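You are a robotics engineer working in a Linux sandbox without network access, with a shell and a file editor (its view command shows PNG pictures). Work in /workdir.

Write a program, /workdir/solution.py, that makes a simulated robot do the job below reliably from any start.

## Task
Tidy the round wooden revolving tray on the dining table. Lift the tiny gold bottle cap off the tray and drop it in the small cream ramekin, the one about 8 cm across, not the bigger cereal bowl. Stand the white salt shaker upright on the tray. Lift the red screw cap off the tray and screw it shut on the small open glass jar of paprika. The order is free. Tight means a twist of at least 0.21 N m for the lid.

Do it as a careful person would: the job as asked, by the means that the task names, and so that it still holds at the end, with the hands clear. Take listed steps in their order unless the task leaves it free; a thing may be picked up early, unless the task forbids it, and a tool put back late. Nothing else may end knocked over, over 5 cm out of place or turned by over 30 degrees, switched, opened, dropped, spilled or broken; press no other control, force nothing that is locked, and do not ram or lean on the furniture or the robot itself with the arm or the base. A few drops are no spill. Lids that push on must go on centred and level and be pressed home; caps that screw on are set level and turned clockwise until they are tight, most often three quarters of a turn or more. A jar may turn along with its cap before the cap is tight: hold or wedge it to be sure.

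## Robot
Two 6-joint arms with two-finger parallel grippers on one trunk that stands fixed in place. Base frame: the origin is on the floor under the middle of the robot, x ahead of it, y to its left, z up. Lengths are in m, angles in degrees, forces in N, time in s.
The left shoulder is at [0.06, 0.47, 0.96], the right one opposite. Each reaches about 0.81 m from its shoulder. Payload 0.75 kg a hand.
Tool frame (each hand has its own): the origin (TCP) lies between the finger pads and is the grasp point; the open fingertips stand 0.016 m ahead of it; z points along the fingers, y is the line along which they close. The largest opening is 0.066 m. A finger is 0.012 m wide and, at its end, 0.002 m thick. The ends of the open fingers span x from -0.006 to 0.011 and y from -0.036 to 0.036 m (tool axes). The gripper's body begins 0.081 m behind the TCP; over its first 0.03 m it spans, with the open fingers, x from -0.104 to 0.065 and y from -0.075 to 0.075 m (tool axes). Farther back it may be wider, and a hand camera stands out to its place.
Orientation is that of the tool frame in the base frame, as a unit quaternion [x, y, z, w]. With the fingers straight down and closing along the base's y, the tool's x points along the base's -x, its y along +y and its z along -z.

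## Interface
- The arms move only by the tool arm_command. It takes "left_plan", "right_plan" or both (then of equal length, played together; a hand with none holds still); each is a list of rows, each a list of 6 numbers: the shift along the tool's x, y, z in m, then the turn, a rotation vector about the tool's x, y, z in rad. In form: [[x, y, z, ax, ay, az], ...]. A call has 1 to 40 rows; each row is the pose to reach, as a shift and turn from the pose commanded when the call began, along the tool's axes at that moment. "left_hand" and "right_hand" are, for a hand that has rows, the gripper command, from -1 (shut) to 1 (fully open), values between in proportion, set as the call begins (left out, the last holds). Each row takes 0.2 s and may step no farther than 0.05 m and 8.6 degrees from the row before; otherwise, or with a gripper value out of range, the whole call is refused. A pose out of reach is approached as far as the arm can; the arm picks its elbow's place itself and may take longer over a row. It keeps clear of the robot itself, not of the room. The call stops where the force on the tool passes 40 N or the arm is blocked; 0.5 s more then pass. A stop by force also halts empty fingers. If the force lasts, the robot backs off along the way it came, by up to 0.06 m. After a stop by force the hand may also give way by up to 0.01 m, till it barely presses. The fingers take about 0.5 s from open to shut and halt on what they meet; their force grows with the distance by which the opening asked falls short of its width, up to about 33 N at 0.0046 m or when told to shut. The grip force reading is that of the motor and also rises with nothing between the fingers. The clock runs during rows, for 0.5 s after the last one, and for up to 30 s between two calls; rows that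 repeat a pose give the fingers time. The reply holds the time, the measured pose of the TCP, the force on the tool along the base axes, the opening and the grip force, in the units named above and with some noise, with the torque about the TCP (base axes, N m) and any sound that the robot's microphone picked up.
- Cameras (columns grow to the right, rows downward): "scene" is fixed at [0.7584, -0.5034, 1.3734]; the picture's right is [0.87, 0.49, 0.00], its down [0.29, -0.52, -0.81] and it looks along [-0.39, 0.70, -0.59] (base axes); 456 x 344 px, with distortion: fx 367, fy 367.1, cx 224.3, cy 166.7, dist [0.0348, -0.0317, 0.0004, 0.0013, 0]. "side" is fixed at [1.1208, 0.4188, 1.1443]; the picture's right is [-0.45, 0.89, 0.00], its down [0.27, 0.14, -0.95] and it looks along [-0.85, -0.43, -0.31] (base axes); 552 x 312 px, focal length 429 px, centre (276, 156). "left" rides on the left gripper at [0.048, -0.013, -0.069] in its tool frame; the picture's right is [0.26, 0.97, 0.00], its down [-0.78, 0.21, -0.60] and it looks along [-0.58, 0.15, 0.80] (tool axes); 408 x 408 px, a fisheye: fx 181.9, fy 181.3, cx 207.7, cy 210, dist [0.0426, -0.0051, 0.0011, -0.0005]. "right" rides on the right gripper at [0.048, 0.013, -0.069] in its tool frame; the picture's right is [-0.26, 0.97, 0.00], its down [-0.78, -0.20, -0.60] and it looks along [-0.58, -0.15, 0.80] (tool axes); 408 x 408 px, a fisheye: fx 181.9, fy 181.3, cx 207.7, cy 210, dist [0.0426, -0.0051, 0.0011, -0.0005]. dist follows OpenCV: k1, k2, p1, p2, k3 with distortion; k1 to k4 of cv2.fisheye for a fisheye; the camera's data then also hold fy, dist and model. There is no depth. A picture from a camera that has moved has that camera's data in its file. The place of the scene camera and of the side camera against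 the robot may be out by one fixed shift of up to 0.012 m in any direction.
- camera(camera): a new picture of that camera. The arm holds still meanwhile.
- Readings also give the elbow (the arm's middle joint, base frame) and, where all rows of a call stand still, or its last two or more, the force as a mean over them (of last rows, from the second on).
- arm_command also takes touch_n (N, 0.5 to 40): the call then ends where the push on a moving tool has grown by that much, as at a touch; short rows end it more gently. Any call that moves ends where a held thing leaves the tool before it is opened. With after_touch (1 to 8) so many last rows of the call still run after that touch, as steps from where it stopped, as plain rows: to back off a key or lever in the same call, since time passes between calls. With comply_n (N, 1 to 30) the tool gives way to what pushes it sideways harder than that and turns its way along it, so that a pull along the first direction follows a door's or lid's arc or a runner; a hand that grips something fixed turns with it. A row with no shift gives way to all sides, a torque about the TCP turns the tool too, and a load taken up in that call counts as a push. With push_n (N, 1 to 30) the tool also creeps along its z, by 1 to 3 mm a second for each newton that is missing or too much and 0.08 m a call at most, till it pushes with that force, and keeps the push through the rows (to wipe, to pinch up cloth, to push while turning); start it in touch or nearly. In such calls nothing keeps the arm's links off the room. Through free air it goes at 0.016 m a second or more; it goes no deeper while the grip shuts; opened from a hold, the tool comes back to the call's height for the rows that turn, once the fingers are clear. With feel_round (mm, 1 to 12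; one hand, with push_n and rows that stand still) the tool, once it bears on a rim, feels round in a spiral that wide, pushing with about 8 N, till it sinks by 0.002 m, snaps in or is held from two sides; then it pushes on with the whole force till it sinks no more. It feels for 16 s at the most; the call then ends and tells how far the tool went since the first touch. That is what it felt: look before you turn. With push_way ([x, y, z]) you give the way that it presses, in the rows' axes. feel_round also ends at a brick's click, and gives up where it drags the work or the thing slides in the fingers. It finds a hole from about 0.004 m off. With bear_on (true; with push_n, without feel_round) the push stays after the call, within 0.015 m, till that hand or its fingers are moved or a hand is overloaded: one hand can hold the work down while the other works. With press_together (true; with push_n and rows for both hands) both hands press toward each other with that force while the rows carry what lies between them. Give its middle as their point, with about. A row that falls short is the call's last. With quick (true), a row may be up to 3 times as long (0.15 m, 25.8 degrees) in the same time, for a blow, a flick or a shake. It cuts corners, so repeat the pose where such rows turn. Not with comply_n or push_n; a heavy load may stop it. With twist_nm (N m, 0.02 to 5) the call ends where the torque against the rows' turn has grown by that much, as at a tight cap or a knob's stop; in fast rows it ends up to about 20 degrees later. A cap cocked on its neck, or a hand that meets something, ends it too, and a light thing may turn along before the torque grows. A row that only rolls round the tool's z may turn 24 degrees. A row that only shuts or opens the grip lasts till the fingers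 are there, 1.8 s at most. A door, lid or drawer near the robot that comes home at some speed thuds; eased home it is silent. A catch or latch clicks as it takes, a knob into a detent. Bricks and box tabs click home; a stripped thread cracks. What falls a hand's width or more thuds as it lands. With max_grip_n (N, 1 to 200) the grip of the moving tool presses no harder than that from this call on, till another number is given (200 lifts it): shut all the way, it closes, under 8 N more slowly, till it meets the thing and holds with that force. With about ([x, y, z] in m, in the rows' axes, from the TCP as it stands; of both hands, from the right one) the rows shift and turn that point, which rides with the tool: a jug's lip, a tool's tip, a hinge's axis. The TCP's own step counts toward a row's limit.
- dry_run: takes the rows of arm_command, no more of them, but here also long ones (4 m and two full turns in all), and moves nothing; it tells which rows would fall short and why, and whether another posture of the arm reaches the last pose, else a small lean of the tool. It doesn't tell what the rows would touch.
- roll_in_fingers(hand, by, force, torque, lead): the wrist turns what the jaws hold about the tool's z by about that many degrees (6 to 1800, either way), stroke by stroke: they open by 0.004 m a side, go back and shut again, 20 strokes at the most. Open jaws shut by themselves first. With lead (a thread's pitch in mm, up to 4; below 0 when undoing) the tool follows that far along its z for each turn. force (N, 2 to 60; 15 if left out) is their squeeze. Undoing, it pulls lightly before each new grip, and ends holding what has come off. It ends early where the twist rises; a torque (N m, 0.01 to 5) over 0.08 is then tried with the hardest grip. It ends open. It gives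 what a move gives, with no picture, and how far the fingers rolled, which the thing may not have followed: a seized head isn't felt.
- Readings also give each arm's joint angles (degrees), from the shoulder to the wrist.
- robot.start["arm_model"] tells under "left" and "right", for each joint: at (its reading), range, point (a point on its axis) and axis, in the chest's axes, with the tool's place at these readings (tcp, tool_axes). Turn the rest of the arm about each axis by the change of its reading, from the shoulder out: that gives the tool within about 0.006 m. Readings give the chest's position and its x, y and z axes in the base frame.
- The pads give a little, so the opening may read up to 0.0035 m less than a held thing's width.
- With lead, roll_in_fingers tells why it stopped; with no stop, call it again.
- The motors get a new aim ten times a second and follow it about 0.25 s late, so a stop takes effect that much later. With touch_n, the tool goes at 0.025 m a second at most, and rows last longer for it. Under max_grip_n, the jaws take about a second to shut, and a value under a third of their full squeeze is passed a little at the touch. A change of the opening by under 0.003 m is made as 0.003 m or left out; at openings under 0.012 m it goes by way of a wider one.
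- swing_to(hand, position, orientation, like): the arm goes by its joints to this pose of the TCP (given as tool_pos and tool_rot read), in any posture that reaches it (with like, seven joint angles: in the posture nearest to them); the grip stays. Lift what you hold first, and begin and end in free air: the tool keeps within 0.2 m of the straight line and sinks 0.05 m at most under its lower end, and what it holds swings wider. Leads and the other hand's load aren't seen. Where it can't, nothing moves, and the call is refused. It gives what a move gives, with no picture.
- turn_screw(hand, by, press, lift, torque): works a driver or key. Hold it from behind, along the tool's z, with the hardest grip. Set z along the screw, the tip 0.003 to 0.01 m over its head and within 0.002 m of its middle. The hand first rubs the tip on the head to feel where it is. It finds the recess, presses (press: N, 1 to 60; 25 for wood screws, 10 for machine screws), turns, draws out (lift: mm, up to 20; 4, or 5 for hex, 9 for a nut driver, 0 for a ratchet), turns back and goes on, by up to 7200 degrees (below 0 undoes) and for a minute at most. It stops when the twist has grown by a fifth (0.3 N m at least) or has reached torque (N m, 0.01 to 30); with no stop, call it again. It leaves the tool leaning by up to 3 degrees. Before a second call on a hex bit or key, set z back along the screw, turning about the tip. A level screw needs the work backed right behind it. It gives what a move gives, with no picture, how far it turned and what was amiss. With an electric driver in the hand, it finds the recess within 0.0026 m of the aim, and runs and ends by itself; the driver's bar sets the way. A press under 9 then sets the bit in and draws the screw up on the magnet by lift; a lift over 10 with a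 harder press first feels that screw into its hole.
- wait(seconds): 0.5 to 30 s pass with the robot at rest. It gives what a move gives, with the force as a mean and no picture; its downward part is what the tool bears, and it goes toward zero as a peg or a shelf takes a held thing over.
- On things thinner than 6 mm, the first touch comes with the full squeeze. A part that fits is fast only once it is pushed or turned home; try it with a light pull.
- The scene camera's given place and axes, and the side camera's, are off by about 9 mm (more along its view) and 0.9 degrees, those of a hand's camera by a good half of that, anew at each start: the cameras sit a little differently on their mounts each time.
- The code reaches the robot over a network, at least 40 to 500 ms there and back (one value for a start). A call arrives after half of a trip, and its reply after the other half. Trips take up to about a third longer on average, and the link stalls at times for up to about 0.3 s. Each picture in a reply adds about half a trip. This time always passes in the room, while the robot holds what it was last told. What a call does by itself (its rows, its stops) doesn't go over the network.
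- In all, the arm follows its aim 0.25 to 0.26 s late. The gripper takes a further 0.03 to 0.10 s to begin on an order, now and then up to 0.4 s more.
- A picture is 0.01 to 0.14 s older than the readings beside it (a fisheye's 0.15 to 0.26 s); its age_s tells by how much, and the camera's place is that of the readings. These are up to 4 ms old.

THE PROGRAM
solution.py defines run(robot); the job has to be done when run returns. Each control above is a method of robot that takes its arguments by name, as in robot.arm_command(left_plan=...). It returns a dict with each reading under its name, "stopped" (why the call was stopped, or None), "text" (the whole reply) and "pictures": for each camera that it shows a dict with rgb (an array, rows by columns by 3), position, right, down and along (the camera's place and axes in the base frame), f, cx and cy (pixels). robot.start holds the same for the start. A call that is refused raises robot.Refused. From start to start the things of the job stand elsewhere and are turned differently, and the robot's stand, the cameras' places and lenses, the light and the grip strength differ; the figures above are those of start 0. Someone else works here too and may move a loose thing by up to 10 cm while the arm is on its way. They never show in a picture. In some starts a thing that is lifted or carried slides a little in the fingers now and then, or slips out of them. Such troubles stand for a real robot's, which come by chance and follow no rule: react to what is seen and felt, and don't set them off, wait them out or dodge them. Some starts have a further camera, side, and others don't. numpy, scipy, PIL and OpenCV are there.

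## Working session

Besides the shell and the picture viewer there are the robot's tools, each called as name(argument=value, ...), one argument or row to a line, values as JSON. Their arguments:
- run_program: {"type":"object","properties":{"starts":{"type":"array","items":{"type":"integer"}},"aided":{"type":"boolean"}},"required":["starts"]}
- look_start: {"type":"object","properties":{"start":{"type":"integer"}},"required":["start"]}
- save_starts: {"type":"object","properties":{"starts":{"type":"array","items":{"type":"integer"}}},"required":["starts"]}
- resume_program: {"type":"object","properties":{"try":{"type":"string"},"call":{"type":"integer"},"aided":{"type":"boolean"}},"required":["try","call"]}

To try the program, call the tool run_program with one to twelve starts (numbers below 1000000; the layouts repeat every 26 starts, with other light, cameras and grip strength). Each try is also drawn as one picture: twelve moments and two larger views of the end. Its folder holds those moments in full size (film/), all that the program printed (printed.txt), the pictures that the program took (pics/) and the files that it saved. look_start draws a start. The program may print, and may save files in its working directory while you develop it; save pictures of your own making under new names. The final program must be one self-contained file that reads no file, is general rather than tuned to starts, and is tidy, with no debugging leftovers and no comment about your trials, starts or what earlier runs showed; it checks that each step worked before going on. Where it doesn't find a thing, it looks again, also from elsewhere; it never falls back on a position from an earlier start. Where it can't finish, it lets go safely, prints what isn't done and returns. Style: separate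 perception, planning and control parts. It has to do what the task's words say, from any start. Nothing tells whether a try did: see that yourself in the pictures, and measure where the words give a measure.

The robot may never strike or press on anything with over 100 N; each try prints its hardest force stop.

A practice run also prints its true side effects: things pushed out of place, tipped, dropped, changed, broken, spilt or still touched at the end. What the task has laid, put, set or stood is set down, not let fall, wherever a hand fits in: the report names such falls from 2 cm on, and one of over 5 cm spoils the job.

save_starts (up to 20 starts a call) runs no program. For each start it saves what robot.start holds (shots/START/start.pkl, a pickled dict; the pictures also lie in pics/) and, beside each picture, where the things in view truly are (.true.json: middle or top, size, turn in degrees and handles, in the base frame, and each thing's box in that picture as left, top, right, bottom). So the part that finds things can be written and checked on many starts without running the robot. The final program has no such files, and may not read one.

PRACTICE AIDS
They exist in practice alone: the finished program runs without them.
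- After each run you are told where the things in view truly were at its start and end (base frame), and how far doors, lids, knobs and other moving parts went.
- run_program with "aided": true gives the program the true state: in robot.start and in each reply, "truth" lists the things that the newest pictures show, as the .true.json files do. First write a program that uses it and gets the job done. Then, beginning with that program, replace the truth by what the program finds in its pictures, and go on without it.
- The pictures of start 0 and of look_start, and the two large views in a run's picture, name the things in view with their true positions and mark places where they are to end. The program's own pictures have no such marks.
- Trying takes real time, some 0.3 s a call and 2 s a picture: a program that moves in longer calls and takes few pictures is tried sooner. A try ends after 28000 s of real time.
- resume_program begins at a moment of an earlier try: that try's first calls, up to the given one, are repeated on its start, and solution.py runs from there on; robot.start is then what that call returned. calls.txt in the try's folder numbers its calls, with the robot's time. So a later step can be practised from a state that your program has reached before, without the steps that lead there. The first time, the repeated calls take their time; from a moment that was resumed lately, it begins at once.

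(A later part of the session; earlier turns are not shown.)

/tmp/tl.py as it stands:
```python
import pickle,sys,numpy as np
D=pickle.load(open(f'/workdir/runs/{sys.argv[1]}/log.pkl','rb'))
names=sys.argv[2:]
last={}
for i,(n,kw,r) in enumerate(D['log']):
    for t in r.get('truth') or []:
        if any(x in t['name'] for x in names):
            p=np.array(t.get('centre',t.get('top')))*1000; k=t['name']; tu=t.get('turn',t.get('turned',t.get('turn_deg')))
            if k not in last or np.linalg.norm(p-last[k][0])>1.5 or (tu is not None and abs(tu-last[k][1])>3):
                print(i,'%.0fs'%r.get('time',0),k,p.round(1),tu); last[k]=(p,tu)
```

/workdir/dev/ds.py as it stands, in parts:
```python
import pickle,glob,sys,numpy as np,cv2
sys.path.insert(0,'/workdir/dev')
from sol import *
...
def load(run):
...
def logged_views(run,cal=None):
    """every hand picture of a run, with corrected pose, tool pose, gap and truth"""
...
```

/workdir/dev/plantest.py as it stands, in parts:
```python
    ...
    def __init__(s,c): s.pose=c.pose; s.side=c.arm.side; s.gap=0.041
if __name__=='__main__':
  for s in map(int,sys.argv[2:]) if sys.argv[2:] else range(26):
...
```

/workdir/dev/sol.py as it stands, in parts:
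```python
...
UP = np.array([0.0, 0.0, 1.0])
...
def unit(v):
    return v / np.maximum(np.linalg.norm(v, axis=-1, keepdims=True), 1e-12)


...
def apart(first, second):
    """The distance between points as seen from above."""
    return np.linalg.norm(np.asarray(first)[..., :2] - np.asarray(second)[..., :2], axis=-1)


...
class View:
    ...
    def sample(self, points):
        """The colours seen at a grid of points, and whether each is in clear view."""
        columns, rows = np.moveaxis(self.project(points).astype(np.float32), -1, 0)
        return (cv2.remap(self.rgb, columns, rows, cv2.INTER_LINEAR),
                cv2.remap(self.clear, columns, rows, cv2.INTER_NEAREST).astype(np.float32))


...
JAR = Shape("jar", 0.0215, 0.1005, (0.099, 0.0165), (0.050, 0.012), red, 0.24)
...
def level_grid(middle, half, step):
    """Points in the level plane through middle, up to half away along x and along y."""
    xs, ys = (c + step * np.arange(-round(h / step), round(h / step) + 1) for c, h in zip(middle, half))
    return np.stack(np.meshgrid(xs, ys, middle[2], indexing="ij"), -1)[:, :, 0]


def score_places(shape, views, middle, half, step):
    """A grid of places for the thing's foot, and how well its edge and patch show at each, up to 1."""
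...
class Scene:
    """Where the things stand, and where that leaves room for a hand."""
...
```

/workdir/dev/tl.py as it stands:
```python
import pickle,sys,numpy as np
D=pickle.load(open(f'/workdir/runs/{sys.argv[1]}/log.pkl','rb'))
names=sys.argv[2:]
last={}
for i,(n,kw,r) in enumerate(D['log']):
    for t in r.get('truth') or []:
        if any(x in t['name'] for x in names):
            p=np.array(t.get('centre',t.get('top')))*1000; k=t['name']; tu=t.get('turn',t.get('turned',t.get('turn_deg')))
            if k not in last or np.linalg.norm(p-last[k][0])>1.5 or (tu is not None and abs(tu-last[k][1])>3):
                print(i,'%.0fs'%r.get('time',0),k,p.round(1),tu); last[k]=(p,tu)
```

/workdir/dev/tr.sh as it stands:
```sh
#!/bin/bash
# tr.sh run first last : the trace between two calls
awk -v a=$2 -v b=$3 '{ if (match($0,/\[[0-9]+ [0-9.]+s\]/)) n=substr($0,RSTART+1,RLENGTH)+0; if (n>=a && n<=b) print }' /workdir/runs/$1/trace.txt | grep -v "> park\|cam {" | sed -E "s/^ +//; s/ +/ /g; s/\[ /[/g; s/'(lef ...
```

View /tmp/b.png

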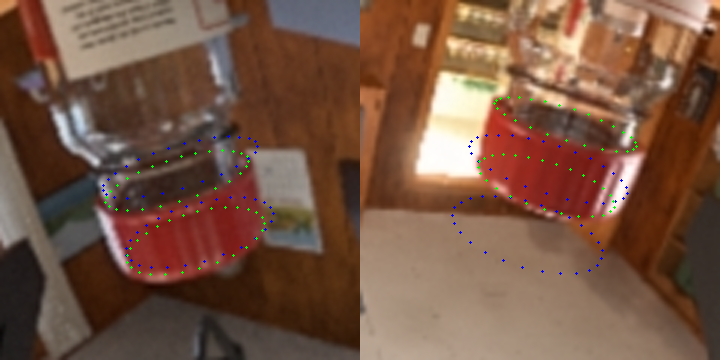

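run_program(
  starts=[10,21,22,1,6,19,17,11],
  aided=true,
)

```text
start 10: the program ran to its end; ended at 290 s after 180 calls; force stops 0; side effects: none; picture: runs/026_start10/film.png
truly, at the start (base frame, m): bottle cap middle [0.414, 0.113, 0.78], turned -63.0 degrees; ramekin middle [0.337, 0.393, 0.77], turned 47.0 degrees; salt shaker middle [0.542, -0.068, 0.791], turned -60.0 degrees; middle of the revolving tray top [0.436, 0.201, 0.777], turned 45.0 degrees; spice jar middle [0.285, 0.315, 0.8], turned -52.0 degrees; lid middle [0.351, 0.215, 0.786], turned 45.0 degrees; revolving tray top middle [0.436, 0.201, 0.772], turned to -0.0 degrees (shut 0.0, open 360.0); blue dish cloth middle [0.621, 0.438, 0.751], its own corners [[0.843, 0.448, 0.751], [0.619, 0.652, 0.752], [0.41, 0.432, 0.751], [0.633, 0.228, 0.751]], 100% lying open
truly, at the end (base frame, m): bottle cap middle [0.339, 0.392, 0.759], turned -37.0 degrees; ramekin middle [0.337, 0.393, 0.77], turned 47.0 degrees; salt shaker middle [0.41, 0.15, 0.818], turned -8.0 degrees; middle of the revolving tray top [0.436, 0.201, 0.777], turned 49.0 degrees; spice jar middle [0.24, 0.215, 0.8], turned -50.0 degrees; lid middle [0.24, 0.215, 0.847], turned 51.0 degrees; revolving tray top middle [0.436, 0.201, 0.772], turned to 4.4 degrees (shut 0.0, open 360.0)
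truly, parts that move: revolving tray top turns from 0 (shut) to 360 (open) degrees: -0 at the start, -0 to 4.5 on the way, 4.4 at the end
[80] T: a move was stopped (right hand out of reach, approached as far as the arm can)
[94] T: a move was stopped (right hand out of reach, approached as far as the arm can)
[108] T: a move was stopped (right hand out of reach, approached as far as the arm can)
[121] T: a move was stopped (right hand out of reach, approached as far as the arm can)
Not done: the red cap is not screwed shut on the jar, because a move was stopped (right hand out of reach, approached as far as the arm can).
calls 181 pics 36 time 290

start 21: the program ran to its end; ended at 329 s after 212 calls; force stops 1, the hardest at 40 N; side effects: salt shaker tipped; salt shaker was dropped, not set down; salt shaker was let fall 6 cm into its place; picture: runs/026_start21/film.png
truly, at the start (base frame, m): bottle cap middle [0.504, 0.219, 0.78], turned -23.0 degrees; ramekin middle [0.348, 0.447, 0.77], turned 45.0 degrees; salt shaker middle [0.528, -0.031, 0.791], turned -116.0 degrees; middle of the revolving tray top [0.467, 0.24, 0.777], turned 45.0 degrees; spice jar middle [0.257, 0.298, 0.8], turned -88.0 degrees; lid middle [0.382, 0.254, 0.786], turned 45.0 degrees; revolving tray top middle [0.467, 0.24, 0.772], turned to -0.0 degrees (shut 0.0, open 360.0)
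truly, at the end (base frame, m): bottle cap middle [0.35, 0.447, 0.759], turned 3.0 degrees; ramekin middle [0.348, 0.447, 0.77], turned 45.0 degrees; salt shaker middle [0.544, -0.012, 0.768], turned -164.0 degrees; middle of the revolving tray top [0.467, 0.241, 0.777], turned 47.0 degrees; spice jar middle [0.261, 0.238, 0.8], turned -87.0 degrees; lid middle [0.261, 0.238, 0.847], turned 36.0 degrees; revolving tray top middle [0.467, 0.241, 0.772], turned to 1.7 degrees (shut 0.0, open 360.0)
truly, parts that move: revolving tray top turns from 0 (shut) to 360 (open) degrees: -0 at the start, -2.6 to 1.7 on the way, 1.7 at the end
[40] T: a move was stopped (stopped in row 1 (left hand): the force on the tool passed its limit at 40 N (the readings are from after the stop); the commanded pose is now the measured one)
[100] T: a move was stopped (right hand out of reach, approached as far as the arm can)
[113] T: a move was stopped (right hand out of reach, approached as far as the arm can)
[126] T: a move was stopped (right hand out of reach, approached as far as the arm can)
Not done: the red cap is not screwed shut on the jar, because a move was stopped (right hand out of reach, approached as far as the arm can).
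[166] T: a move was stopped (stopped in row 9 (left hand): the held thing left the tool; the commanded pose is now the measured one)
[191] T: the fingers missed the salt shaker
[201] T: the fingers missed the salt shaker
[211] T: the fingers missed the salt shaker
Not done: the salt shaker does not stand on the tray, because the fingers missed the salt shaker.
calls 213 pics 43 time 328

start 22: the program ran to its end; ended at 545 s after 379 calls; force stops 0; side effects: none; picture: runs/026_start22/film.png
truly, at the start (base frame, m): bottle cap middle [0.541, 0.077, 0.78], turned 121.0 degrees; ramekin middle [0.228, 0.326, 0.77], turned 147.0 degrees; salt shaker middle [0.573, -0.142, 0.791], turned 13.0 degrees; middle of the revolving tray top [0.484, 0.153, 0.777], turned 45.0 degrees; spice jar middle [0.341, 0.353, 0.8], turned 4.0 degrees; lid middle [0.399, 0.167, 0.786], turned 45.0 degrees; revolving tray top middle [0.484, 0.153, 0.772], turned to -0.0 degrees (shut 0.0, open 360.0); blue dish cloth middle [0.621, 0.438, 0.751], its own corners [[0.843, 0.448, 0.751], [0.62, 0.652, 0.752], [0.41, 0.432, 0.751], [0.633, 0.227, 0.751]], 100% lying open
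truly, at the end (base frame, m): bottle cap middle [0.54, 0.076, 0.78], turned 120.0 degrees; ramekin middle [0.228, 0.326, 0.77], turned 147.0 degrees; salt shaker middle [0.466, 0.105, 0.818], turned 60.0 degrees; middle of the revolving tray top [0.484, 0.153, 0.777], turned 44.0 degrees; spice jar middle [0.263, 0.239, 0.8], turned 4.0 degrees; lid middle [0.263, 0.239, 0.847], turned 64.0 degrees
truly, parts that move: revolving tray top turns from 0 (shut) to 360 (open) degrees: -0 at the start, -1 to 0.6 on the way, -1 at the end
[80] T: a move was stopped (right hand out of reach, approached as far as the arm can)
[94] T: a move was stopped (right hand out of reach, approached as far as the arm can)
[100] T: a move was refused (it found no way there; nothing moved)
[108] T: a move was stopped (right hand out of reach, approached as far as the arm can)
Not done: the red cap is not screwed shut on the jar, because a move was stopped (right hand out of reach, approached as far as the arm can).
[130] T: the fingers missed the bottle cap
[207] T: the bottle cap is not found twice in one place
[282] T: the bottle cap is not found twice in one place
[357] T: the bottle cap is not found twice in one place
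Not done: the bottle cap is not in the ramekin, because the bottle cap is not found twice in one place.
calls 379 pics 165 time 545

start 1: the program ran to its end; ended at 323 s after 209 calls; force stops 0; side effects: crown cap was dragged, not carried; picture: runs/026_start1/film.png
truly, at the start (base frame, m): bottle cap middle [0.479, -0.226, 0.78], turned 80.0 degrees; ramekin middle [0.593, 0.075, 0.77], turned -78.0 degrees; salt shaker middle [0.425, -0.412, 0.791], turned -17.0 degrees; middle of the revolving tray top [0.45, -0.194, 0.777], turned 0.0 degrees; spice jar middle [0.318, 0.059, 0.8], turned 132.0 degrees; lid middle [0.4, -0.124, 0.786], turned 0.0 degrees; revolving tray top middle [0.45, -0.194, 0.772], turned to -0.0 degrees (shut 0.0, open 360.0)
truly, at the end (base frame, m): bottle cap middle [0.483, -0.222, 0.78], turned 87.0 degrees; ramekin middle [0.593, 0.075, 0.77], turned -78.0 degrees; salt shaker middle [0.453, -0.192, 0.818], turned 9.0 degrees; middle of the revolving tray top [0.45, -0.194, 0.777], turned 7.0 degrees; spice jar middle [0.32, 0.057, 0.8], turned 132.0 degrees; mug middle [0.413, -0.696, 0.796], turned -160.0 degrees; revolving tray top middle [0.45, -0.194, 0.772], turned to 7.1 degrees (shut 0.0, open 360.0)
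truly, parts that move: revolving tray top turns from 0 (shut) to 360 (open) degrees: -0 at the start, -86.6 to 7.1 on the way, 7.1 at the end
[44] T: the hand with the red cap does not get at the jar
[176] T: no hand gets at the bottle cap
[177] T: no hand gets at the bottle cap
[177] T: no hand gets at the bottle cap
[177] T: no hand gets at the bottle cap
Not done: the bottle cap is not in the ramekin, because no hand gets at the bottle cap.
calls 210 pics 32 time 323

start 6: the program ran to its end; ended at 250 s after 178 calls; force stops 0; side effects: none; picture: runs/026_start6/film.png
truly, at the start (base frame, m): bottle cap middle [0.405, -0.269, 0.78], turned 30.0 degrees; ramekin middle [0.434, 0.075, 0.77], turned -170.0 degrees; salt shaker middle [0.436, -0.476, 0.791], turned -126.0 degrees; middle of the revolving tray top [0.45, -0.238, 0.777], turned 0.0 degrees; spice jar middle [0.501, -0.018, 0.8], turned 68.0 degrees; lid middle [0.4, -0.168, 0.786], turned 0.0 degrees; revolving tray top middle [0.45, -0.238, 0.772], turned to -0.0 degrees (shut 0.0, open 360.0); sugar tin lid middle [0.7, -0.528, 0.831], turned 0.0 degrees; mug middle [0.413, -0.696, 0.796], turned -160.0 degrees; sugar tin middle [0.7, -0.528, 0.787], turned 0.0 degrees
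truly, at the end (base frame, m): bottle cap middle [0.434, 0.075, 0.759], turned 55.0 degrees; ramekin middle [0.434, 0.075, 0.77], turned -170.0 degrees; salt shaker middle [0.453, -0.239, 0.818], turned -93.0 degrees; middle of the revolving tray top [0.45, -0.238, 0.777], turned -3.0 degrees; spice jar middle [0.501, -0.018, 0.8], turned 68.0 degrees; mug middle [0.413, -0.696, 0.796], turned -160.0 degrees; revolving tray top middle [0.45, -0.238, 0.772], turned to -3.3 degrees (shut 0.0, open 360.0); lid middle [0.404, -0.165, 0.786], turned -3.0 degrees
truly, parts that move: revolving tray top turns from 0 (shut) to 360 (open) degrees: -0 at the start, -3.3 to 0.1 on the way, -3.3 at the end
[54] T: the jar is not to be seen
[81] T: the jar is not to be seen
[108] T: the jar is not to be seen
[135] T: the jar is not to be seen
Not done: the red cap is not screwed shut on the jar, because the jar is not to be seen.
calls 179 pics 96 time 249

start 19: the program ran to its end; ended at 485 s after 309 calls; force stops 0; side effects: none; picture: runs/026_start19/film.png
truly, at the start (base frame, m): bottle cap middle [0.534, -0.175, 0.78], turned -52.0 degrees; ramekin middle [0.572, 0.074, 0.77], turned 168.0 degrees; salt shaker middle [0.432, -0.359, 0.791], turned -30.0 degrees; middle of the revolving tray top [0.45, -0.16, 0.777], turned 0.0 degrees; spice jar middle [0.426, 0.036, 0.8], turned -63.0 degrees; lid middle [0.4, -0.09, 0.786], turned 0.0 degrees; revolving tray top middle [0.45, -0.16, 0.772], turned to -0.0 degrees (shut 0.0, open 360.0); sugar tin lid middle [0.7, -0.45, 0.831], turned 0.0 degrees
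truly, at the end (base frame, m): bottle cap middle [0.567, 0.085, 0.769], turned 26.0 degrees; ramekin middle [0.572, 0.074, 0.77], turned 168.0 degrees; salt shaker middle [0.45, -0.164, 0.818], turned -8.0 degrees; middle of the revolving tray top [0.45, -0.16, 0.777], turned -2.0 degrees; spice jar middle [0.428, 0.033, 0.8], turned -71.0 degrees; mug middle [0.413, -0.696, 0.796], turned -160.0 degrees
truly, parts that move: revolving tray top turns from 0 (shut) to 360 (open) degrees: -0 at the start, -2.3 to -0 on the way, -1.7 at the end
[284] T: the fingers missed the salt shaker
calls 310 pics 45 time 485

start 17: the program ran to its end; ended at 363 s after 241 calls; force stops 0; side effects: none; picture: runs/026_start17/film.png
truly, at the start (base frame, m): bottle cap middle [0.615, -0.065, 0.78], turned 32.0 degrees; ramekin middle [0.344, 0.356, 0.77], turned -169.0 degrees; salt shaker middle [0.626, -0.145, 0.791], turned 140.0 degrees; middle of the revolving tray top [0.589, 0.047, 0.777], turned 45.0 degrees; spice jar middle [0.29, 0.188, 0.8], turned 37.0 degrees; lid middle [0.504, 0.061, 0.786], turned 45.0 degrees; revolving tray top middle [0.589, 0.047, 0.772], turned to -0.0 degrees (shut 0.0, open 360.0)
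truly, at the end (base frame, m): bottle cap middle [0.603, 0.064, 0.78], turned 162.0 degrees; ramekin middle [0.344, 0.356, 0.77], turned -169.0 degrees; salt shaker middle [0.568, 0.021, 0.818], turned 104.0 degrees; middle of the revolving tray top [0.589, 0.047, 0.777], turned 71.0 degrees; spice jar middle [0.292, 0.188, 0.8], turned 37.0 degrees; lid middle [0.295, 0.187, 0.851], turned 31.0 degrees
truly, parts that move: revolving tray top turns from 0 (shut) to 360 (open) degrees: -0 at the start, -134 to 25.7 on the way, 25.7 at the end
[164] T: the fingers missed the bottle cap
[195] T: a move was stopped (stopped in row 4 (left hand): the held thing left the tool; the commanded pose is now the measured one)
[199] T: no hand gets at the bottle cap
[199] T: no hand gets at the bottle cap
Not done: the bottle cap is not in the ramekin, because no hand gets at the bottle cap.
calls 242 pics 55 time 363

start 11: the program ran to its end; ended at 347 s after 201 calls; force stops 0; side effects: none; picture: runs/026_start11/film.png
truly, at the start (base frame, m): bottle cap middle [0.477, 0.108, 0.78], turned 92.0 degrees; ramekin middle [0.414, 0.41, 0.77], turned -116.0 degrees; salt shaker middle [0.585, -0.083, 0.791], turned -105.0 degrees; middle of the revolving tray top [0.521, 0.186, 0.777], turned 45.0 degrees; spice jar middle [0.276, 0.331, 0.8], turned -105.0 degrees; lid middle [0.436, 0.2, 0.786], turned 45.0 degrees; revolving tray top middle [0.521, 0.186, 0.772], turned to -0.0 degrees (shut 0.0, open 360.0)
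truly, at the end (base frame, m): bottle cap middle [0.414, 0.409, 0.759], turned 130.0 degrees; ramekin middle [0.414, 0.41, 0.77], turned -116.0 degrees; salt shaker middle [0.524, 0.188, 0.818], turned -81.0 degrees; middle of the revolving tray top [0.521, 0.186, 0.777], turned 53.0 degrees; spice jar middle [0.289, 0.253, 0.8], turned -111.0 degrees; lid middle [0.289, 0.253, 0.847], turned 41.0 degrees
truly, parts that move: revolving tray top turns from 0 (shut) to 360 (open) degrees: -0 at the start, -0 to 8.4 on the way, 7.7 at the end
[79] T: a move was stopped (right hand out of reach, approached as far as the arm can)
[92] T: a move was stopped (right hand out of reach, approached as far as the arm can)
[97] T: a move was refused (it found no way there; nothing moved)
[106] T: a move was stopped (right hand out of reach, approached as far as the arm can)
[119] T: a move was stopped (right hand out of reach, approached as far as the arm can)
Not done: the red cap is not screwed shut on the jar, because a move was stopped (right hand out of reach, approached as far as the arm can).
[177] T: the salt shaker does not stand on the tray
calls 201 pics 38 time 346
```

```bash
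cd /workdir; dev/tr.sh 026_start10 54 82 150 | grep -v "^> \(travel\|withdraw\)"; python3 - <<'E'
import pickle
for run,c in (('026_start10',80),('026_start21',100),('026_start22',80),('026_start11',79)):
    D=pickle.load(open(f'runs/{run}/log.pkl','rb')); n,kw,r=D['log'][c]; t=r['text']
    print(run,n,[ (k,v) for k,v in r.items() if 'reach' in k], r['right_joint angles'], len(kw.get('right_plan',[])))
E
grep -h -B3 "refused" runs/026_start22/trace.txt | head -8 | cut -c1-200
```

```text
[54 85.2s] arm2 l p[283.9 316. 106.8] t0 y0 l-0 F[0 0 7] T-0.09 g37.4 
[55 86.2s] arm2 l p[283.7 315.9 105.5] t0 y0 l-0 F[0 0 18] T0.02 g37.4 
[56 87.2s] arm2 l p[285.1 314.9 105.6] t1 y0 l-0 F[-5 2 28] T-0.04 g37.4 
[57 89.2s] arm2 {h: 1.0} l p[284.9 314.6 105.7] t1 y0 l-0 F[-1 2 0] T-0.05 g66.1 
[58 91.0s] arm6 l p[285.1 314.4 166.2] t1 y0 l-0 F[2 -2 -11] T-0.03 g66.1 
> hold_jar()
= station(12) -> Choice(53 right t85 y35)
> shift_jar([240. 210. 0.])
> pick(capped jar)
> approach(capped jar)
[59 93.0s] arm3 l p[285.1 314.6 154.7] t0 y0 l0 F[2 1 7] T0.03 g66.1 
= best_place(capped jar) -> ([287.2 313.6 0. ] 0.756) err [3.2 -1.4]
= approach -> Choice(0 left t0 y0)
[61 94.6s] arm4 l p[287.6 312.8 125.9] t0 y0 l0 F[1 0 7] T-0.01 g66.1 
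[62 96.0s] arm4 l p[286.9 313.1 90.5] t-0 y0 l0 F[0 -2 8] T0.04 g66.1 
[63 97.2s] arm3 l p[287.3 313.4 76. ] t-0 y0 l0 F[0 -2 7] T-0.00 g66.1 
[64 98.3s] arm3 l p[287.3 313.2 66.3] t-0 y0 l0 F[1 -2 7] T0.05 g66.1 
[65 100.0s] arm2 {h: -1.0} l p[287.2 313.4 66.3] t-0 y0 l0 F[-2 -1 7] T-0.05 g41.2 
= pick -> Choice(0 left t0 y0)
[66 101.2s] arm3 l p[287.9 313.4 73.9] t0 y-0 l-0 F[1 -2 -13] T-0.05 g41.2 
[67 105.2s] arm17 l p[242.2 212.6 73.1] t-0 y20 l0 F[-6 12 8] T-0.11 g41.0 
> land(left P[240. 209.8 66.3])
[68 106.2s] arm2 l p[242.9 212.2 73.3] t-0 y20 l1 F[4 1 24] T0.02 g41.0 
[69 107.1s] arm2 l p[243.7 212. 73. ] t0 y20 l1 F[4 4 31] T0.03 g41.0 
[70 109.2s] arm2 {h: 1.0} l p[243.3 211.7 72.9] t0 y20 l0 F[1 -3 1] T-0.02 g66.1 
[71 110.7s] arm5 l p[244.2 211.7 131.8] t0 y20 l1 F[1 -1 -10] T-0.02 g66.1 
= station(20) -> Choice(28 right t85 y35)
[72 114.1s] arm12 l p[307.6 467.8 331.3] t1 y0 l-1 F[3 -2 -8] T0.04 g66.1 
[73 119.2s] swi {'hand': 'right'} r p[263.2 163.3 209.4] t84 y37 l1 F[-11 -19 5] T-0.02 g66.1 
[74 120.4s] arm2 {h: 0.82} r p[262.9 164. 210.7] t84 y37 l1 F[-8 -14 4] T0.03 g59.9 
[75 122.6s] arm8 r p[260.3 162.3 83.7] t84 y37 l1 F[-10 -18 9] T0.07 g59.9 
= lid_from_beside([244.5 212.4 89.5]) -> [2. -1.5 -3. ]
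[77 124.3s] arm3 r p[261.7 175.5 86.2] t85 y37 l0 F[-10 -21 9] T-0.04 g59.9 
[78 125.5s] arm3 r p[254.6 190.4 77.4] t85 y36 l0 F[-10 -22 10] T-0.05 g59.9 
[79 126.8s] arm3 r p[249.9 202.9 67.9] t85 y36 l0 F[-10 -23 11] T0.06 g59.9 
[80 127.8s] arm3 r p[249.1 203.8 67.4] t85 y36 l0 F[-10 -24 10] T-0.00 g59.9 [('right hand out of reach, approached as far as the arm can', 'row 2 (ro
TROUBLE in hold_jar(): a move was stopped (right hand out of reach, approached as far as the arm can)
> let_go()
[81 128.6s] arm1 r p[250.8 205.4 69.9] t85 y35 l0 F[-7 -16 3] T0.09 g59.9 
[82 129.5s] arm2 {h: 0.82} r p[250.9 205.6 70.4] t85 y35 l0 F[-6 -15 4] T0.09 g59.9 
026_start10 arm_command [('right hand out of reach, approached as far as the arm can', 'row 2 (row 2: joint 2 at its end (1 is at the shoulder); short by 0.007 m and 0.0 degrees)')] [63.1, 70.3, 0.0, 54.0, -69.6, -53.5, 50.2] 3
026_start21 arm_command [('right hand out of reach, approached as far as the arm can', 'row 2 (row 2: joint 2 at its end (1 is at the shoulder); short by 0.012 m and 0.0 degrees)')] [67.5, 70.3, 0.0, 53.8, -46.8, -37.5, 33.9] 3
026_start22 arm_command [('right hand out of reach, approached as far as the arm can', 'row 2 (row 2: joint 2 at its end (1 is at the shoulder); short by 0.003 m and 0.0 degrees)')] [68.7, 70.1, 0.0, 55.4, -35.1, -34.1, 24.5] 3
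026_start11 arm_command [('right hand out of reach, approached as far as the arm can', 'row 2 (row 2: joint 2 at its end (1 is at the shoulder); short by 0.008 m and 0.0 degrees)')] [70.3, 70.1, 0.0, 53.2, -29.3, -29.9, 20.9] 3
 > hold_jar()
  = station(12) -> Choice(8 right t85 y15)
  > park(left)
    ! swing_to refused: it found no way there; nothing moved
 TROUBLE in hold_jar(): a move was refused (it found no way there; nothing moved)
```

```bash
cd /workdir; python3 - <<'E'
import pickle
st=pickle.load(open('shots/10/start.pkl','rb')); m=st['arm_model']['right']
for k in m: print(k,m[k])
E
echo ---- 21; dev/tr.sh 026_start21 36 42 170| grep -v "^> \(travel\|withdraw\)"; dev/tr.sh 026_start21 152 170 150| grep -v "^> \(travel\|withdraw\)"; python3 dev/tl.py 026_start21 shaker; echo ---- 22;  dev/tr.sh 026_start22 116 140 150| grep -v "^> \(travel\|withdraw\)"
```

```text
at [-0.11, -3.84, 0.0, 99.07, -0.14, 85.45, -0.23]
range [[-175.0, 175.0], [-104.0, 70.0], [0.0, 0.0], [2.0, 178.0], [-175.0, 175.0], [-105.0, 126.0], [-175.0, 175.0]]
point [[0.06, -0.47, -0.0481], [0.06, -0.47, 0.0], [0.06, -0.47, 0.0], [0.0993, -0.4701, 0.3033], [0.2985, -0.4704, 0.2851], [0.3981, -0.4706, 0.276], [0.3968, -0.4709, 0.1713]]
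axis [[0.0, 0.0, 1.0], [0.0018, 1.0, 0.0], [0.0, 0.0, 0.0], [0.0018, 1.0, 0.0], [0.9958, -0.0018, -0.091], [0.0016, 1.0, -0.0024], [-0.0117, -0.0024, -0.9999]]
slides [False, False, False, False, False, False, False]
tcp [0.3958, -0.4711, 0.0763]
tool_axes [[-0.9999, -0.0016, 0.0109], [-0.0016, 1.0, -0.0024], [-0.0109, -0.0024, -0.9999]]
---- 21
[36 66.6s] arm2 l p[383.8 256.1 49. ] t0 y-0 l0 F[3 0 6] T0.01 g54.0 
[37 67.6s] arm2 l p[383.9 255.9 46.4] t0 y-0 l0 F[3 -2 7] T0.05 g54.0 
[38 68.6s] arm2 l p[384. 255.9 43.8] t0 y-0 l0 F[2 -2 9] T-0.00 g54.0 
[39 69.5s] arm2 l p[384.1 254.9 43.7] t0 y-0 l0 F[-1 0 14] T-0.10 g54.2 
[40 70.4s] arm2 {h: -1.0} l p[383.1 253.5 43.1] t0 y0 l-0 F[1 -1 2] T-0.02 g37.4 STOP stopped in row 1 (left hand): the force on the tool passed its limit at 40 N (the re
TROUBLE in pick(red cap): a move was stopped (stopped in row 1 (left hand): the force on the tool passed its limit at 40 N (the readings are from after the stop); the com
> let_go()
[41 71.2s] arm1 l p[383.1 252.8 43.2] t0 y0 l-0 F[4 -2 -1] T-0.06 g37.3 
[42 72.4s] arm2 {h: 0.82} l p[383.6 251.6 43.3] t1 y0 l-0 F[5 -2 -1] T-0.02 g60.2 
[152 228.9s] arm4 l p[346.1 449.4 81.7] t0 y-0 l-0 F[2 1 -9] T-0.00 g43.3 
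[153 230.1s] arm2 {h: 1.0} l p[346.7 449.2 82.5] t0 y0 l-0 F[2 -1 -9] T0.02 g66.0 
[154 231.4s] arm4 l p[346.3 449.6 150.6] t0 y0 l-0 F[0 0 -12] T0.10 g66.0 
= gold_share([347. 450. 0.]) -> 0.088
> turn_tray_back()
> stand_shaker()
> pick(salt shaker)
> approach(salt shaker)
[156 236.1s] arm18 l p[526.7 -18.5 168.1] t32 y1 l1 F[-16 19 -2] T0.03 g66.0 
= best_place(salt shaker) -> ([534. -29. 0.] 0.783) err [6. 2.]
[158 238.0s] arm3 l p[533.1 -26.4 164.7] t35 y0 l1 F[4 -6 5] T0.09 g66.0 
= best_place(salt shaker) -> ([534. -30. 0.] 0.778) err [6. 1.]
= approach -> Choice(38 left t36 y0)
[160 239.9s] arm5 l p[516.5 -8. 100.5] t34 y0 l1 F[20 -19 -5] T-0.08 g66.0 
[161 241.3s] arm4 l p[528.4 -19.5 84.4] t36 y-0 l0 F[-16 16 4] T-0.03 g66.0 
[162 242.4s] arm3 l p[531.4 -24.5 70.1] t36 y-0 l0 F[-18 18 3] T-0.05 g66.0 
[163 243.6s] arm3 l p[533.7 -27.5 58.7] t36 y0 l-0 F[-18 19 4] T-0.01 g66.0 
[164 244.8s] arm2 {h: -1.0} l p[534.4 -28. 59.1] t36 y0 l-0 F[-20 20 4] T0.00 g30.7 
= pick -> Choice(38 left t36 y0)
> set_down(left [470. 242. 27.])
[165 246.5s] arm5 l p[533.4 -26.6 112.3] t35 y0 l0 F[0 1 -10] T0.10 g30.7 
[166 249.3s] arm15 l p[512.4 137.7 123.5] t36 y-20 l0 F[-3 0 0] T-0.04 g0.0 STOP stopped in row 9 (left hand): the held thing left the tool; the comma
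TROUBLE in travel(left P[469.5 243.1 116.1]): a move was stopped (stopped in row 9 (left hand): the held thing left the tool; the commanded pose is no
> let_go()
[167 250.1s] arm1 l p[513.9 137.9 124.9] t36 y-20 l1 F[-5 4 -4] T0.04 g0.0 
[168 251.5s] arm2 {h: 1.0} l p[514.3 137.2 125.8] t36 y-20 l1 F[1 -1 -1] T-0.03 g66.0 
[169 253.1s] arm5 l p[502.1 156.1 187.2] t37 y-21 l1 F[14 -8 -4] T0.01 g66.0 
[170 256.5s] arm14 l p[305.8 469.9 338.1] t2 y-0 l-0 F[2 -1 -8] T-0.02 g66.0 
> stand_shaker()
> pick(salt shaker)
> approach(salt shaker)
0 0s salt shaker [528. -31. 791.] None
135 208s pepper shaker [933. 127. 791.] None
164 245s salt shaker [531. -28. 791.] None
165 246s salt shaker [530. -27. 844.] None
166 249s salt shaker [544. -12. 768.] None
---- 22
= best_place(bottle cap) -> ([442. 431. 0.] 0.299) err [-98. 355.]
[117 190.2s] arm4 l p[441.8 429.5 56.7] t0 y0 l-0 F[4 0 5] T0.04 g66.0 
= best_place(bottle cap) -> ([441. 431. 0.] 0.306) err [-99. 355.]
= approach -> Choice(0 left t0 y0)
[119 191.7s] arm2 {h: 0.3} l p[441.1 429.6 55.1] t0 y0 l-0 F[0 1 4] T-0.02 g43.0 
[120 193.1s] arm4 l p[441.9 430.1 33.6] t0 y-0 l-0 F[4 -1 6] T-0.02 g43.0 
[121 194.3s] arm3 l p[440.4 430.4 26.7] t-0 y0 l-0 F[3 -1 6] T-0.07 g43.0 
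[122 195.3s] arm2 l p[440.4 430.5 23.5] t-0 y0 l-0 F[1 0 6] T0.04 g43.0 
[123 196.3s] arm2 l p[440.5 430.6 20.8] t-0 y0 l-0 F[0 -2 5] T0.05 g43.0 
[124 197.3s] arm2 l p[440.4 430.5 17.5] t-0 y0 l-0 F[0 -1 6] T-0.01 g43.0 
[125 198.3s] arm2 l p[440.7 430.6 16.3] t-0 y0 l-0 F[0 -1 8] T0.02 g43.0 
[126 199.4s] arm2 l p[441.4 430.7 16.1] t0 y0 l-0 F[-5 -1 15] T0.09 g43.0 
[127 200.8s] arm2 {h: -1.0} l p[442.3 432.6 16. ] t0 y-0 l0 F[-4 1 14] T-0.00 g2.2 
[128 202.0s] arm2 {h: 0.3} l p[442.6 430.5 15.8] t0 y0 l-0 F[-3 0 13] T-0.13 g43.0 
[129 203.8s] arm6 l p[442.5 431.1 73.2] t-0 y0 l-0 F[-2 0 -9] T-0.00 g43.3 
[130 205.0s] arm2 {h: 1.0} l p[443.1 431.8 74. ] t0 y0 l0 F[0 0 -8] T0.05 g66.0 
TROUBLE in pick(bottle cap): the fingers missed the bottle cap
> let_go()
[131 207.7s] arm10 l p[306.1 468.4 330.6] t1 y0 l-0 F[0 0 -10] T-0.01 g66.0 
> drop_cap()
> pick(bottle cap)
> approach(bottle cap)
[132 210.9s] arm9 l p[439.4 430.5 104.9] t-0 y-0 l-0 F[-13 2 2] T0.00 g66.0 
= best_place(bottle cap) -> ([440. 426. 0.] 0.281) err [-100. 350.]
[134 212.9s] arm4 l p[439.9 424.3 53.8] t-1 y0 l0 F[3 1 7] T0.03 g66.0 
= best_place(bottle cap) -> ([474. 467. 0.] 0.319) err [-66. 391.]
> search(bottle cap left)
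> look_round(bottle cap left)
[136 215.0s] arm6 l p[439.4 426.9 198.2] t-0 y-0 l0 F[0 0 -8] T0.03 g66.0 
= best_place(bottle cap) -> ([501. 363. 0.] 0.257) err [-39. 287.]
[138 218.2s] arm11 l p[440.1 427. 200.5] t-0 y70 l-0 F[0 1 -7] T0.03 g66.0 
= best_place(bottle cap) -> ([469. 399. 0.] 0.263) err [-71. 323.]
[140 223.1s] arm20 l p[441.9 426.5 201.4] t0 y-70 l1 F[0 1 2] T0.08 g66.0 
```

```bash
cd /workdir; for r in 026_start22 026_start6; do grep -m7 "best_place\|= fit" runs/$r/trace.txt | cut -c1-120; done; cat dev/ortho.py | head -30; cat > dev/crop.py <<'E'
"""crop.py run name z half first last : level crops round a thing's true place from the logged views"""
import sys; sys.path.insert(0,'/workdir/dev')
from ds import *
def crops(run,name,z,half,first,last,n=110):
    ims=[]
    for v in logged_views(run):
        if not first<=v.call<=last or name not in v.truth: continue
        c=np.r_[v.truth[name].get('centre',v.truth[name].get('top'))[:2],z]
        if unit(v.eye-c)[2]<0.5: continue
        g=level_grid(c,(half,half),2*half/n); rgb,cl=v.sample(g)
        if cl.mean()<0.3: continue
        im=cv2.resize(np.ascontiguousarray(rgb[::-1,::-1,::-1]),(160,160)); cv2.putText(im,'%d %d'%(v.call,1000*np.linalg.norm(v.eye-c)),(2,12),0,0.4,(0,255,0)); ims.append(im)
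    return ims
def sheet(ims,nc=8):
    ims=ims+[ims[0]*0]*(-len(ims)%nc); return np.vstack([np.hstack(ims[i:i+nc]) for i in range(0,len(ims),nc)])
if __name__=='__main__':
    a=sys.argv[1:]; ims=[]
    while a: ims+=crops(a[0],a[1],float(a[2]),float(a[3]),int(a[4]),int(a[5]))[:8]; ims+=[ims[0]*0]*(-len(ims)%8); a=a[6:]
    cv2.imwrite('/tmp/c.png',sheet(ims))
E
rm -f /tmp/c.png; python3 dev/crop.py 026_start22 'bottle cap' 0.032 0.04 0 28 026_start6 'spice jar' 0.099 0.05 0 28
```

```text
 = fit() -> 3610
 = best_place(tray) -> ([496. 160.   0.] 0.534) err [12.  7.]
 = best_place(red cap) -> ([408. 172.  27.] 0.759) err [9. 5.]
 = best_place(ramekin) -> ([234. 330.   0.] 0.716) err [6. 4.]
 = best_place(salt shaker) -> ([ 574. -132.    0.] 0.720) err [ 1. 10.]
 = best_place(jar) -> ([346. 360.   0.] 0.452) err [5. 7.]
 = best_place(bottle cap) -> ([440. 436.   0.] 0.380) err [-101.  359.]
 = fit() -> 3048
 = best_place(tray) -> ([ 460. -232.    0.] 0.548) err [10.  6.]
 = best_place(red cap) -> ([ 408. -164.   27.] 0.794) err [8. 4.]
 = best_place(ramekin) -> ([438.  72.   0.] 0.686) err [ 4. -3.]
 = best_place(salt shaker) -> ([ 446. -472.    0.] 0.804) err [10.  4.]
 = best_place(jar) -> ([200. 248.   0.] 0.072) err [-301.  266.]
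 = best_place(bottle cap) -> ([ 414. -264.   27.] 0.566) err [9. 5.]
from ds import *
import sys
out=[]
for run in sys.argv[2:]:
    D=load(run); g=level_grid(np.array([0.42,0.1,0.0]),(0.3,0.42),0.002); ims=[];ws=[]
    for v in D['survey']:
        rgb,c=v.sample(g); d=v.eye-g; w=c*(unit(d)[...,2]>0.55)*(rgb.max(-1)>70)
        ims.append(np.where(w[...,None]>0,rgb,np.nan))
    import warnings; warnings.simplefilter('ignore')
    im=np.nan_to_num(np.nanmedian(np.array(ims,np.float32),0)).astype(np.uint8)[::-1,::-1,::-1].copy()
    px=lambda p:(int((0.52-p[1])/0.002),int((0.72-p[0])/0.002))
    cv2.line(im,px((0.185,-1)),px((0.185,1)),(255,0,0),1)
    for r in (0.70,0.76): cv2.circle(im,px((0.06,-0.47)),int(r/0.002),(0,255,0),1)
    t=D['truth']['spice jar']['centre']; cv2.circle(im,px(t),11,(0,0,255),1)
    cv2.putText(im,'L%d'%(int(run.split('start')[1])%26),(5,20),0,0.7,(255,255,255),2); out.append(im)
while len(out)%3: out.append(out[0]*0)
cv2.imwrite(sys.argv[1],np.vstack([np.hstack(out[i:i+3]) for i in range(0,len(out),3)]))
```

View /tmp/c.png

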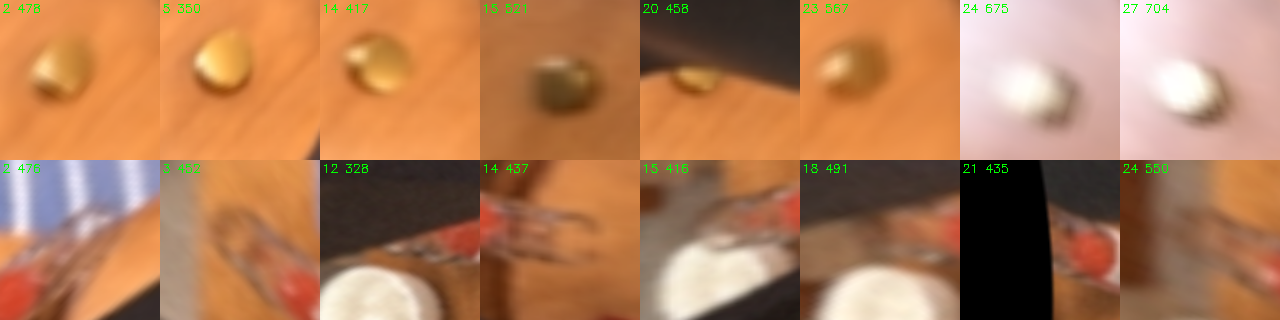

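```bash
cd /workdir; cat > dev/survtest.py <<'E'
import sys; sys.path.insert(0,'/workdir/dev')
from ds import *
import os,sol
N={'tray':'middle of the revolving tray','bottle cap':'bottle cap','red cap':'lid','jar':'spice jar','ramekin':'ramekin','salt shaker':'salt shaker'}
def surveys(pattern):
    out=[]
    for r in sorted(glob.glob('/workdir/runs/'+pattern)):
        run=r.split('/')[-1]
        if not os.path.exists(r+'/log.pkl'): continue
        if run.startswith('018'):
            D=load(run); T=D['D'].get('truth') or D['truth']; out.append((run,D['survey'],T))
        else:
            V=logged_views(run); n=int(os.environ.get('NS',18)); V=V[:n]
            if V and V[-1].truth: out.append((run,V,V[-1].truth))
    return out
def test(shape,key,data,z=0.0):
    res=[]
    for run,V,T in data:
        t=T[key]; c=np.array(t.get('centre',t.get('top')))
        g,s=score_places(shape,V,Scene.MIDDLE+z*UP,Scene.HALF,0.003)
        near=apart(g,c)<0.02; far=apart(g,c)>0.04
        if key=='spice jar': far&=apart(g,np.array(T['lid']['centre']))>0.04
        res.append((s[near].max(),s[far].max()))
    return np.array(res)
if __name__=='__main__':
    data=surveys('018_*')+surveys('02[56]_*'); print([d[0][4:] for d in data])
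    for e,p in (((0.099,0.0165),(0.05,0.012)),((0.05,0.018),(0.05,0.012)),((0.058,0.018),(0.058,0.012)),((0.065,0.015),(0.06,0.010)),((0.058,0.015),(0.058,0.010))):
        r=test(JAR._replace(edge=e,patch=p),'spice jar',data); print(e,p); print(' true ',(r[:,0]*100).round().astype(int)); print(' false',(r[:,1]*100).round().astype(int))
E
time python3 dev/survtest.py
```

```text
['start52', 'start53', 'start54', 'start57', 'start62', 'start65', 'start69', 'start7', 'start71', 'start74', 'start3', 'start7', 'start1', 'start10', 'start11', 'start17', 'start19', 'start21', 'start22', 'start6']
(0.099, 0.0165) (0.05, 0.012)
 true  [33 31 40 43 38 25 39 40 20 41 34 37 37 49 57 39 29 43 40  6]
 false [2 5 4 2 6 4 2 4 5 2 5 4 5 3 1 2 7 1 7 7]
(0.05, 0.018) (0.05, 0.012)
 true  [58 48 48 52 44 55 44 42 53 51 48 41 50 46 51 48 52 40 47 31]
 false [ 7 13 10  7  8 14  9 10 15  6 12 10 12 10  1  4 17  2 11 16]
(0.058, 0.018) (0.058, 0.012)
 true  [48 47 51 50 48 54 40 46 54 57 39 46 44 46 49 47 53 43 53 48]
 false [10 13 13 10 11 14  9 10 15 10 12 10 12  9  0  8 17  2 12 15]
(0.065, 0.015) (0.06, 0.01)
 true  [36 35 45 42 44 37 33 36 28 43 23 37 38 44 46 35 30 40 41 41]
 false [11 14 17 10 11 15  9 10 15 11 14 10 13 10  1  9 17  2 15 13]
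(0.058, 0.015) (0.058, 0.01)
 true  [51 46 50 52 49 52 37 42 55 48 41 43 48 49 47 39 56 46 45 55]
 false [10 14 15 10 11 15  9 10 16 10 14 10 13 10  0  7 18  2 14 13]
real	1m59.434s
user	1m57.034s
sys	0m5.663s
```

```bash
cd /workdir; echo --- 17; python3 dev/tl.py 026_start17 'bottle cap' lid jar | head -40; sed -n '/> seat_lid/,/= screwing_stroke/p' runs/026_start17/trace.txt | grep -v "> park\|cam {\|> travel\|> withdraw" | sed -E "s/^ +//; s/ +/ /g; s/\[ /[/g; s/'(left|right)_hand'/h/" | cut -c1-110 | sed -n '16,60p'
```

```text
--- 17
0 0s bottle cap [615. -65. 780.] None
0 0s spice jar [290. 188. 800.] None
0 0s lid [504.  61. 786.] None
39 69s bottle cap [619. -64. 780.] None
39 69s lid [504.  59. 786.] None
40 70s bottle cap [626. -62. 780.] None
40 70s lid [506.  58. 786.] None
41 72s lid [504.  59. 796.] None
42 74s lid [338. 149. 888.] None
43 76s lid [336. 150. 879.] None
45 78s lid [292. 187. 893.] None
46 79s lid [289. 188. 880.] None
47 80s lid [290. 188. 875.] None
48 81s lid [291. 189. 871.] None
49 82s lid [291. 189. 869.] None
50 83s lid [291. 189. 866.] None
51 84s lid [291. 190. 863.] None
52 85s lid [291. 189. 860.] None
53 86s lid [292. 188. 859.] None
54 87s lid [291. 189. 886.] None
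55 89s lid [340. 149. 881.] None
57 91s lid [292. 190. 889.] None
58 92s lid [291. 189. 880.] None
59 93s lid [291. 189. 876.] None
60 94s lid [291. 188. 871.] None
61 95s lid [291. 188. 868.] None
62 96s lid [291. 187. 866.] None
63 97s lid [291. 188. 863.] None
64 98s lid [292. 188. 860.] None
66 100s lid [293. 186. 859.] None
67 102s lid [293. 188. 853.] None
79 120s spice jar [292. 188. 800.] None
79 120s lid [297. 188. 854.] None
88 133s spice jar [293. 187. 801.] None
88 133s lid [298. 186. 852.] None
94 139s spice jar [292. 188. 800.] None
94 139s lid [295. 187. 851.] None
102 158s sugar tin lid [971.  19. 831.] None
147 217s bottle cap [628. -62. 780.] None
148 220s bottle cap [487.  -6. 780.] None
[39 69.0s] arm2 l p[494.8 52.3 47.7] t9 y-0 l0 F[-14 11 8] T0.05 g53.9 
[40 70.1s] arm2 {h: -1.0} l p[496.5 53. 43.7] t9 y-0 l0 F[-19 20 7] T0.01 g38.1 
= pick -> Choice(28 left t9 y0)
> aim_at_mouth(left)
[41 71.6s] arm4 l p[495. 53.6 54.4] t8 y-1 l0 F[-3 4 -9] T-0.05 g38.1 
[42 74.4s] arm11 l p[328.1 145.7 144.5] t10 y-2 l0 F[12 -14 -2] T-0.02 g38.1 
[43 75.6s] arm3 l p[326.4 147.1 135. ] t9 y-2 l0 F[-8 9 0] T-0.03 g38.1 
= best_place(jar) -> ([282. 184. 0.] 0.834) err [-8. -4.]
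= jar_axis([282. 184. 0.]) -> [283.2 183.7 0. ]
= lid_from_above(P[327. 148.1 118.3]) -> P[327.9 144.4 115. ]
= aim_at_mouth -> ([283.2 183.7 0. ] P[281.8 186.4 120.5])
[45 77.5s] arm5 l p[282.7 185.1 148.3] t10 y-0 l0 F[11 -12 -1] T0.02 g38.1 
[46 78.6s] arm3 l p[280.4 186.1 135.5] t9 y-0 l-0 F[2 -3 8] T0.03 g38.1 
[47 79.8s] arm3 l p[281. 186. 130.9] t9 y-0 l-0 F[1 -2 6] T0.07 g38.1 
[48 81.0s] arm3 l p[281.9 186.9 126.4] t9 y-0 l-0 F[1 -4 8] T0.10 g38.1 
[49 82.0s] arm2 l p[282.3 187. 124. ] t9 y-0 l-0 F[3 -3 8] T0.04 g38.1 
[50 82.9s] arm2 l p[282.6 186.5 121.1] t9 y-0 l-0 F[3 -2 8] T0.07 g38.1 
[51 83.9s] arm2 l p[282.1 187.3 118.2] t9 y-0 l0 F[2 0 6] T0.07 g38.1 
[52 84.9s] arm2 l p[282.5 187. 115.2] t9 y-0 l0 F[3 -2 7] T0.09 g38.1 
[53 85.9s] arm2 l p[282.7 186. 114.6] t9 y-0 l0 F[1 -3 13] T-0.02 g38.1 
[54 87.2s] arm4 l p[282.4 186.9 141.4] t9 y-0 l0 F[-1 1 -11] T-0.06 g38.1 
> aim_at_mouth(left)
[55 88.9s] arm5 l p[330.3 146.5 136.7] t9 y-2 l0 F[-10 11 -2] T-0.05 g38.1 
= best_place(jar) -> ([283.2 183.7 0. ] 0.819) err [-6.8 -4.3]
= jar_axis([283.2 183.7 0. ]) -> [283.5 183.3 0. ]
= lid_from_above(P[330.9 147.5 120.1]) -> P[331.9 143.9 116.5]
= aim_at_mouth -> ([283.5 183.3 0. ] P[281.9 185.9 120.8])
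[57 90.9s] arm5 l p[282.5 187.1 144.1] t9 y-0 l0 F[10 -12 0] T0.03 g38.1 
[58 92.0s] arm3 l p[281.9 186.9 135.8] t9 y0 l0 F[1 -2 6] T-0.00 g38.1 
[59 93.2s] arm3 l p[281.6 186.4 131.5] t9 y0 l0 F[2 -1 6] T0.05 g38.1 
[60 94.4s] arm3 l p[282.5 185.4 127. ] t9 y0 l0 F[3 -3 7] T0.06 g38.1 
[61 95.4s] arm2 l p[281.9 185.6 123.8] t9 y-0 l-0 F[2 -5 5] T-0.00 g38.1 
[62 96.4s] arm2 l p[282.5 184.7 121.8] t9 y-0 l-0 F[2 -3 7] T0.03 g38.1 
[63 97.4s] arm2 l p[282.4 185.7 118.7] t9 y-0 l-0 F[2 -3 7] T0.01 g38.1 
[64 98.4s] arm2 l p[283.2 185.2 115.9] t9 y-0 l-0 F[0 -3 7] T0.03 g38.1 
[65 99.3s] arm2 l p[283.4 185.1 114.4] t9 y-0 l-0 F[1 -3 13] T0.04 g38.1 
[66 100.3s] arm2 l p[284.5 183.9 114.6] t10 y-0 l-0 F[0 -2 16] T-0.03 g38.1 
[67 101.5s] arm2 {h: 1.0} l p[283.9 185.7 109.2] t9 y-0 l0 F[2 -1 6] T0.04 g66.0 
[68 103.1s] arm5 l p[279.8 190.4 168.8] t9 y-1 l0 F[-1 0 -11] T0.02 g66.0 
> hold_jar()
= station(12) -> Choice(7 right t85 y15)
[69 106.1s] arm12 l p[307.3 471.7 329.6] t0 y-0 l-1 F[2 0 -9] T0.01 g66.0 
[70 109.5s] swi {'hand': 'right'} r p[281.7 130.7 210.4] t84 y16 l0 F[-6 -11 4] T-0.08 g66.0 
[71 110.7s] arm2 {h: 0.82} r p[280.6 131.4 210.4] t84 y16 l0 F[-5 -10 6] T-0.05 g60.1 
[72 112.8s] arm8 r p[284.8 129.4 87.3] t84 y16 l0 F[-4 -9 7] T0.04 g60.1 
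```

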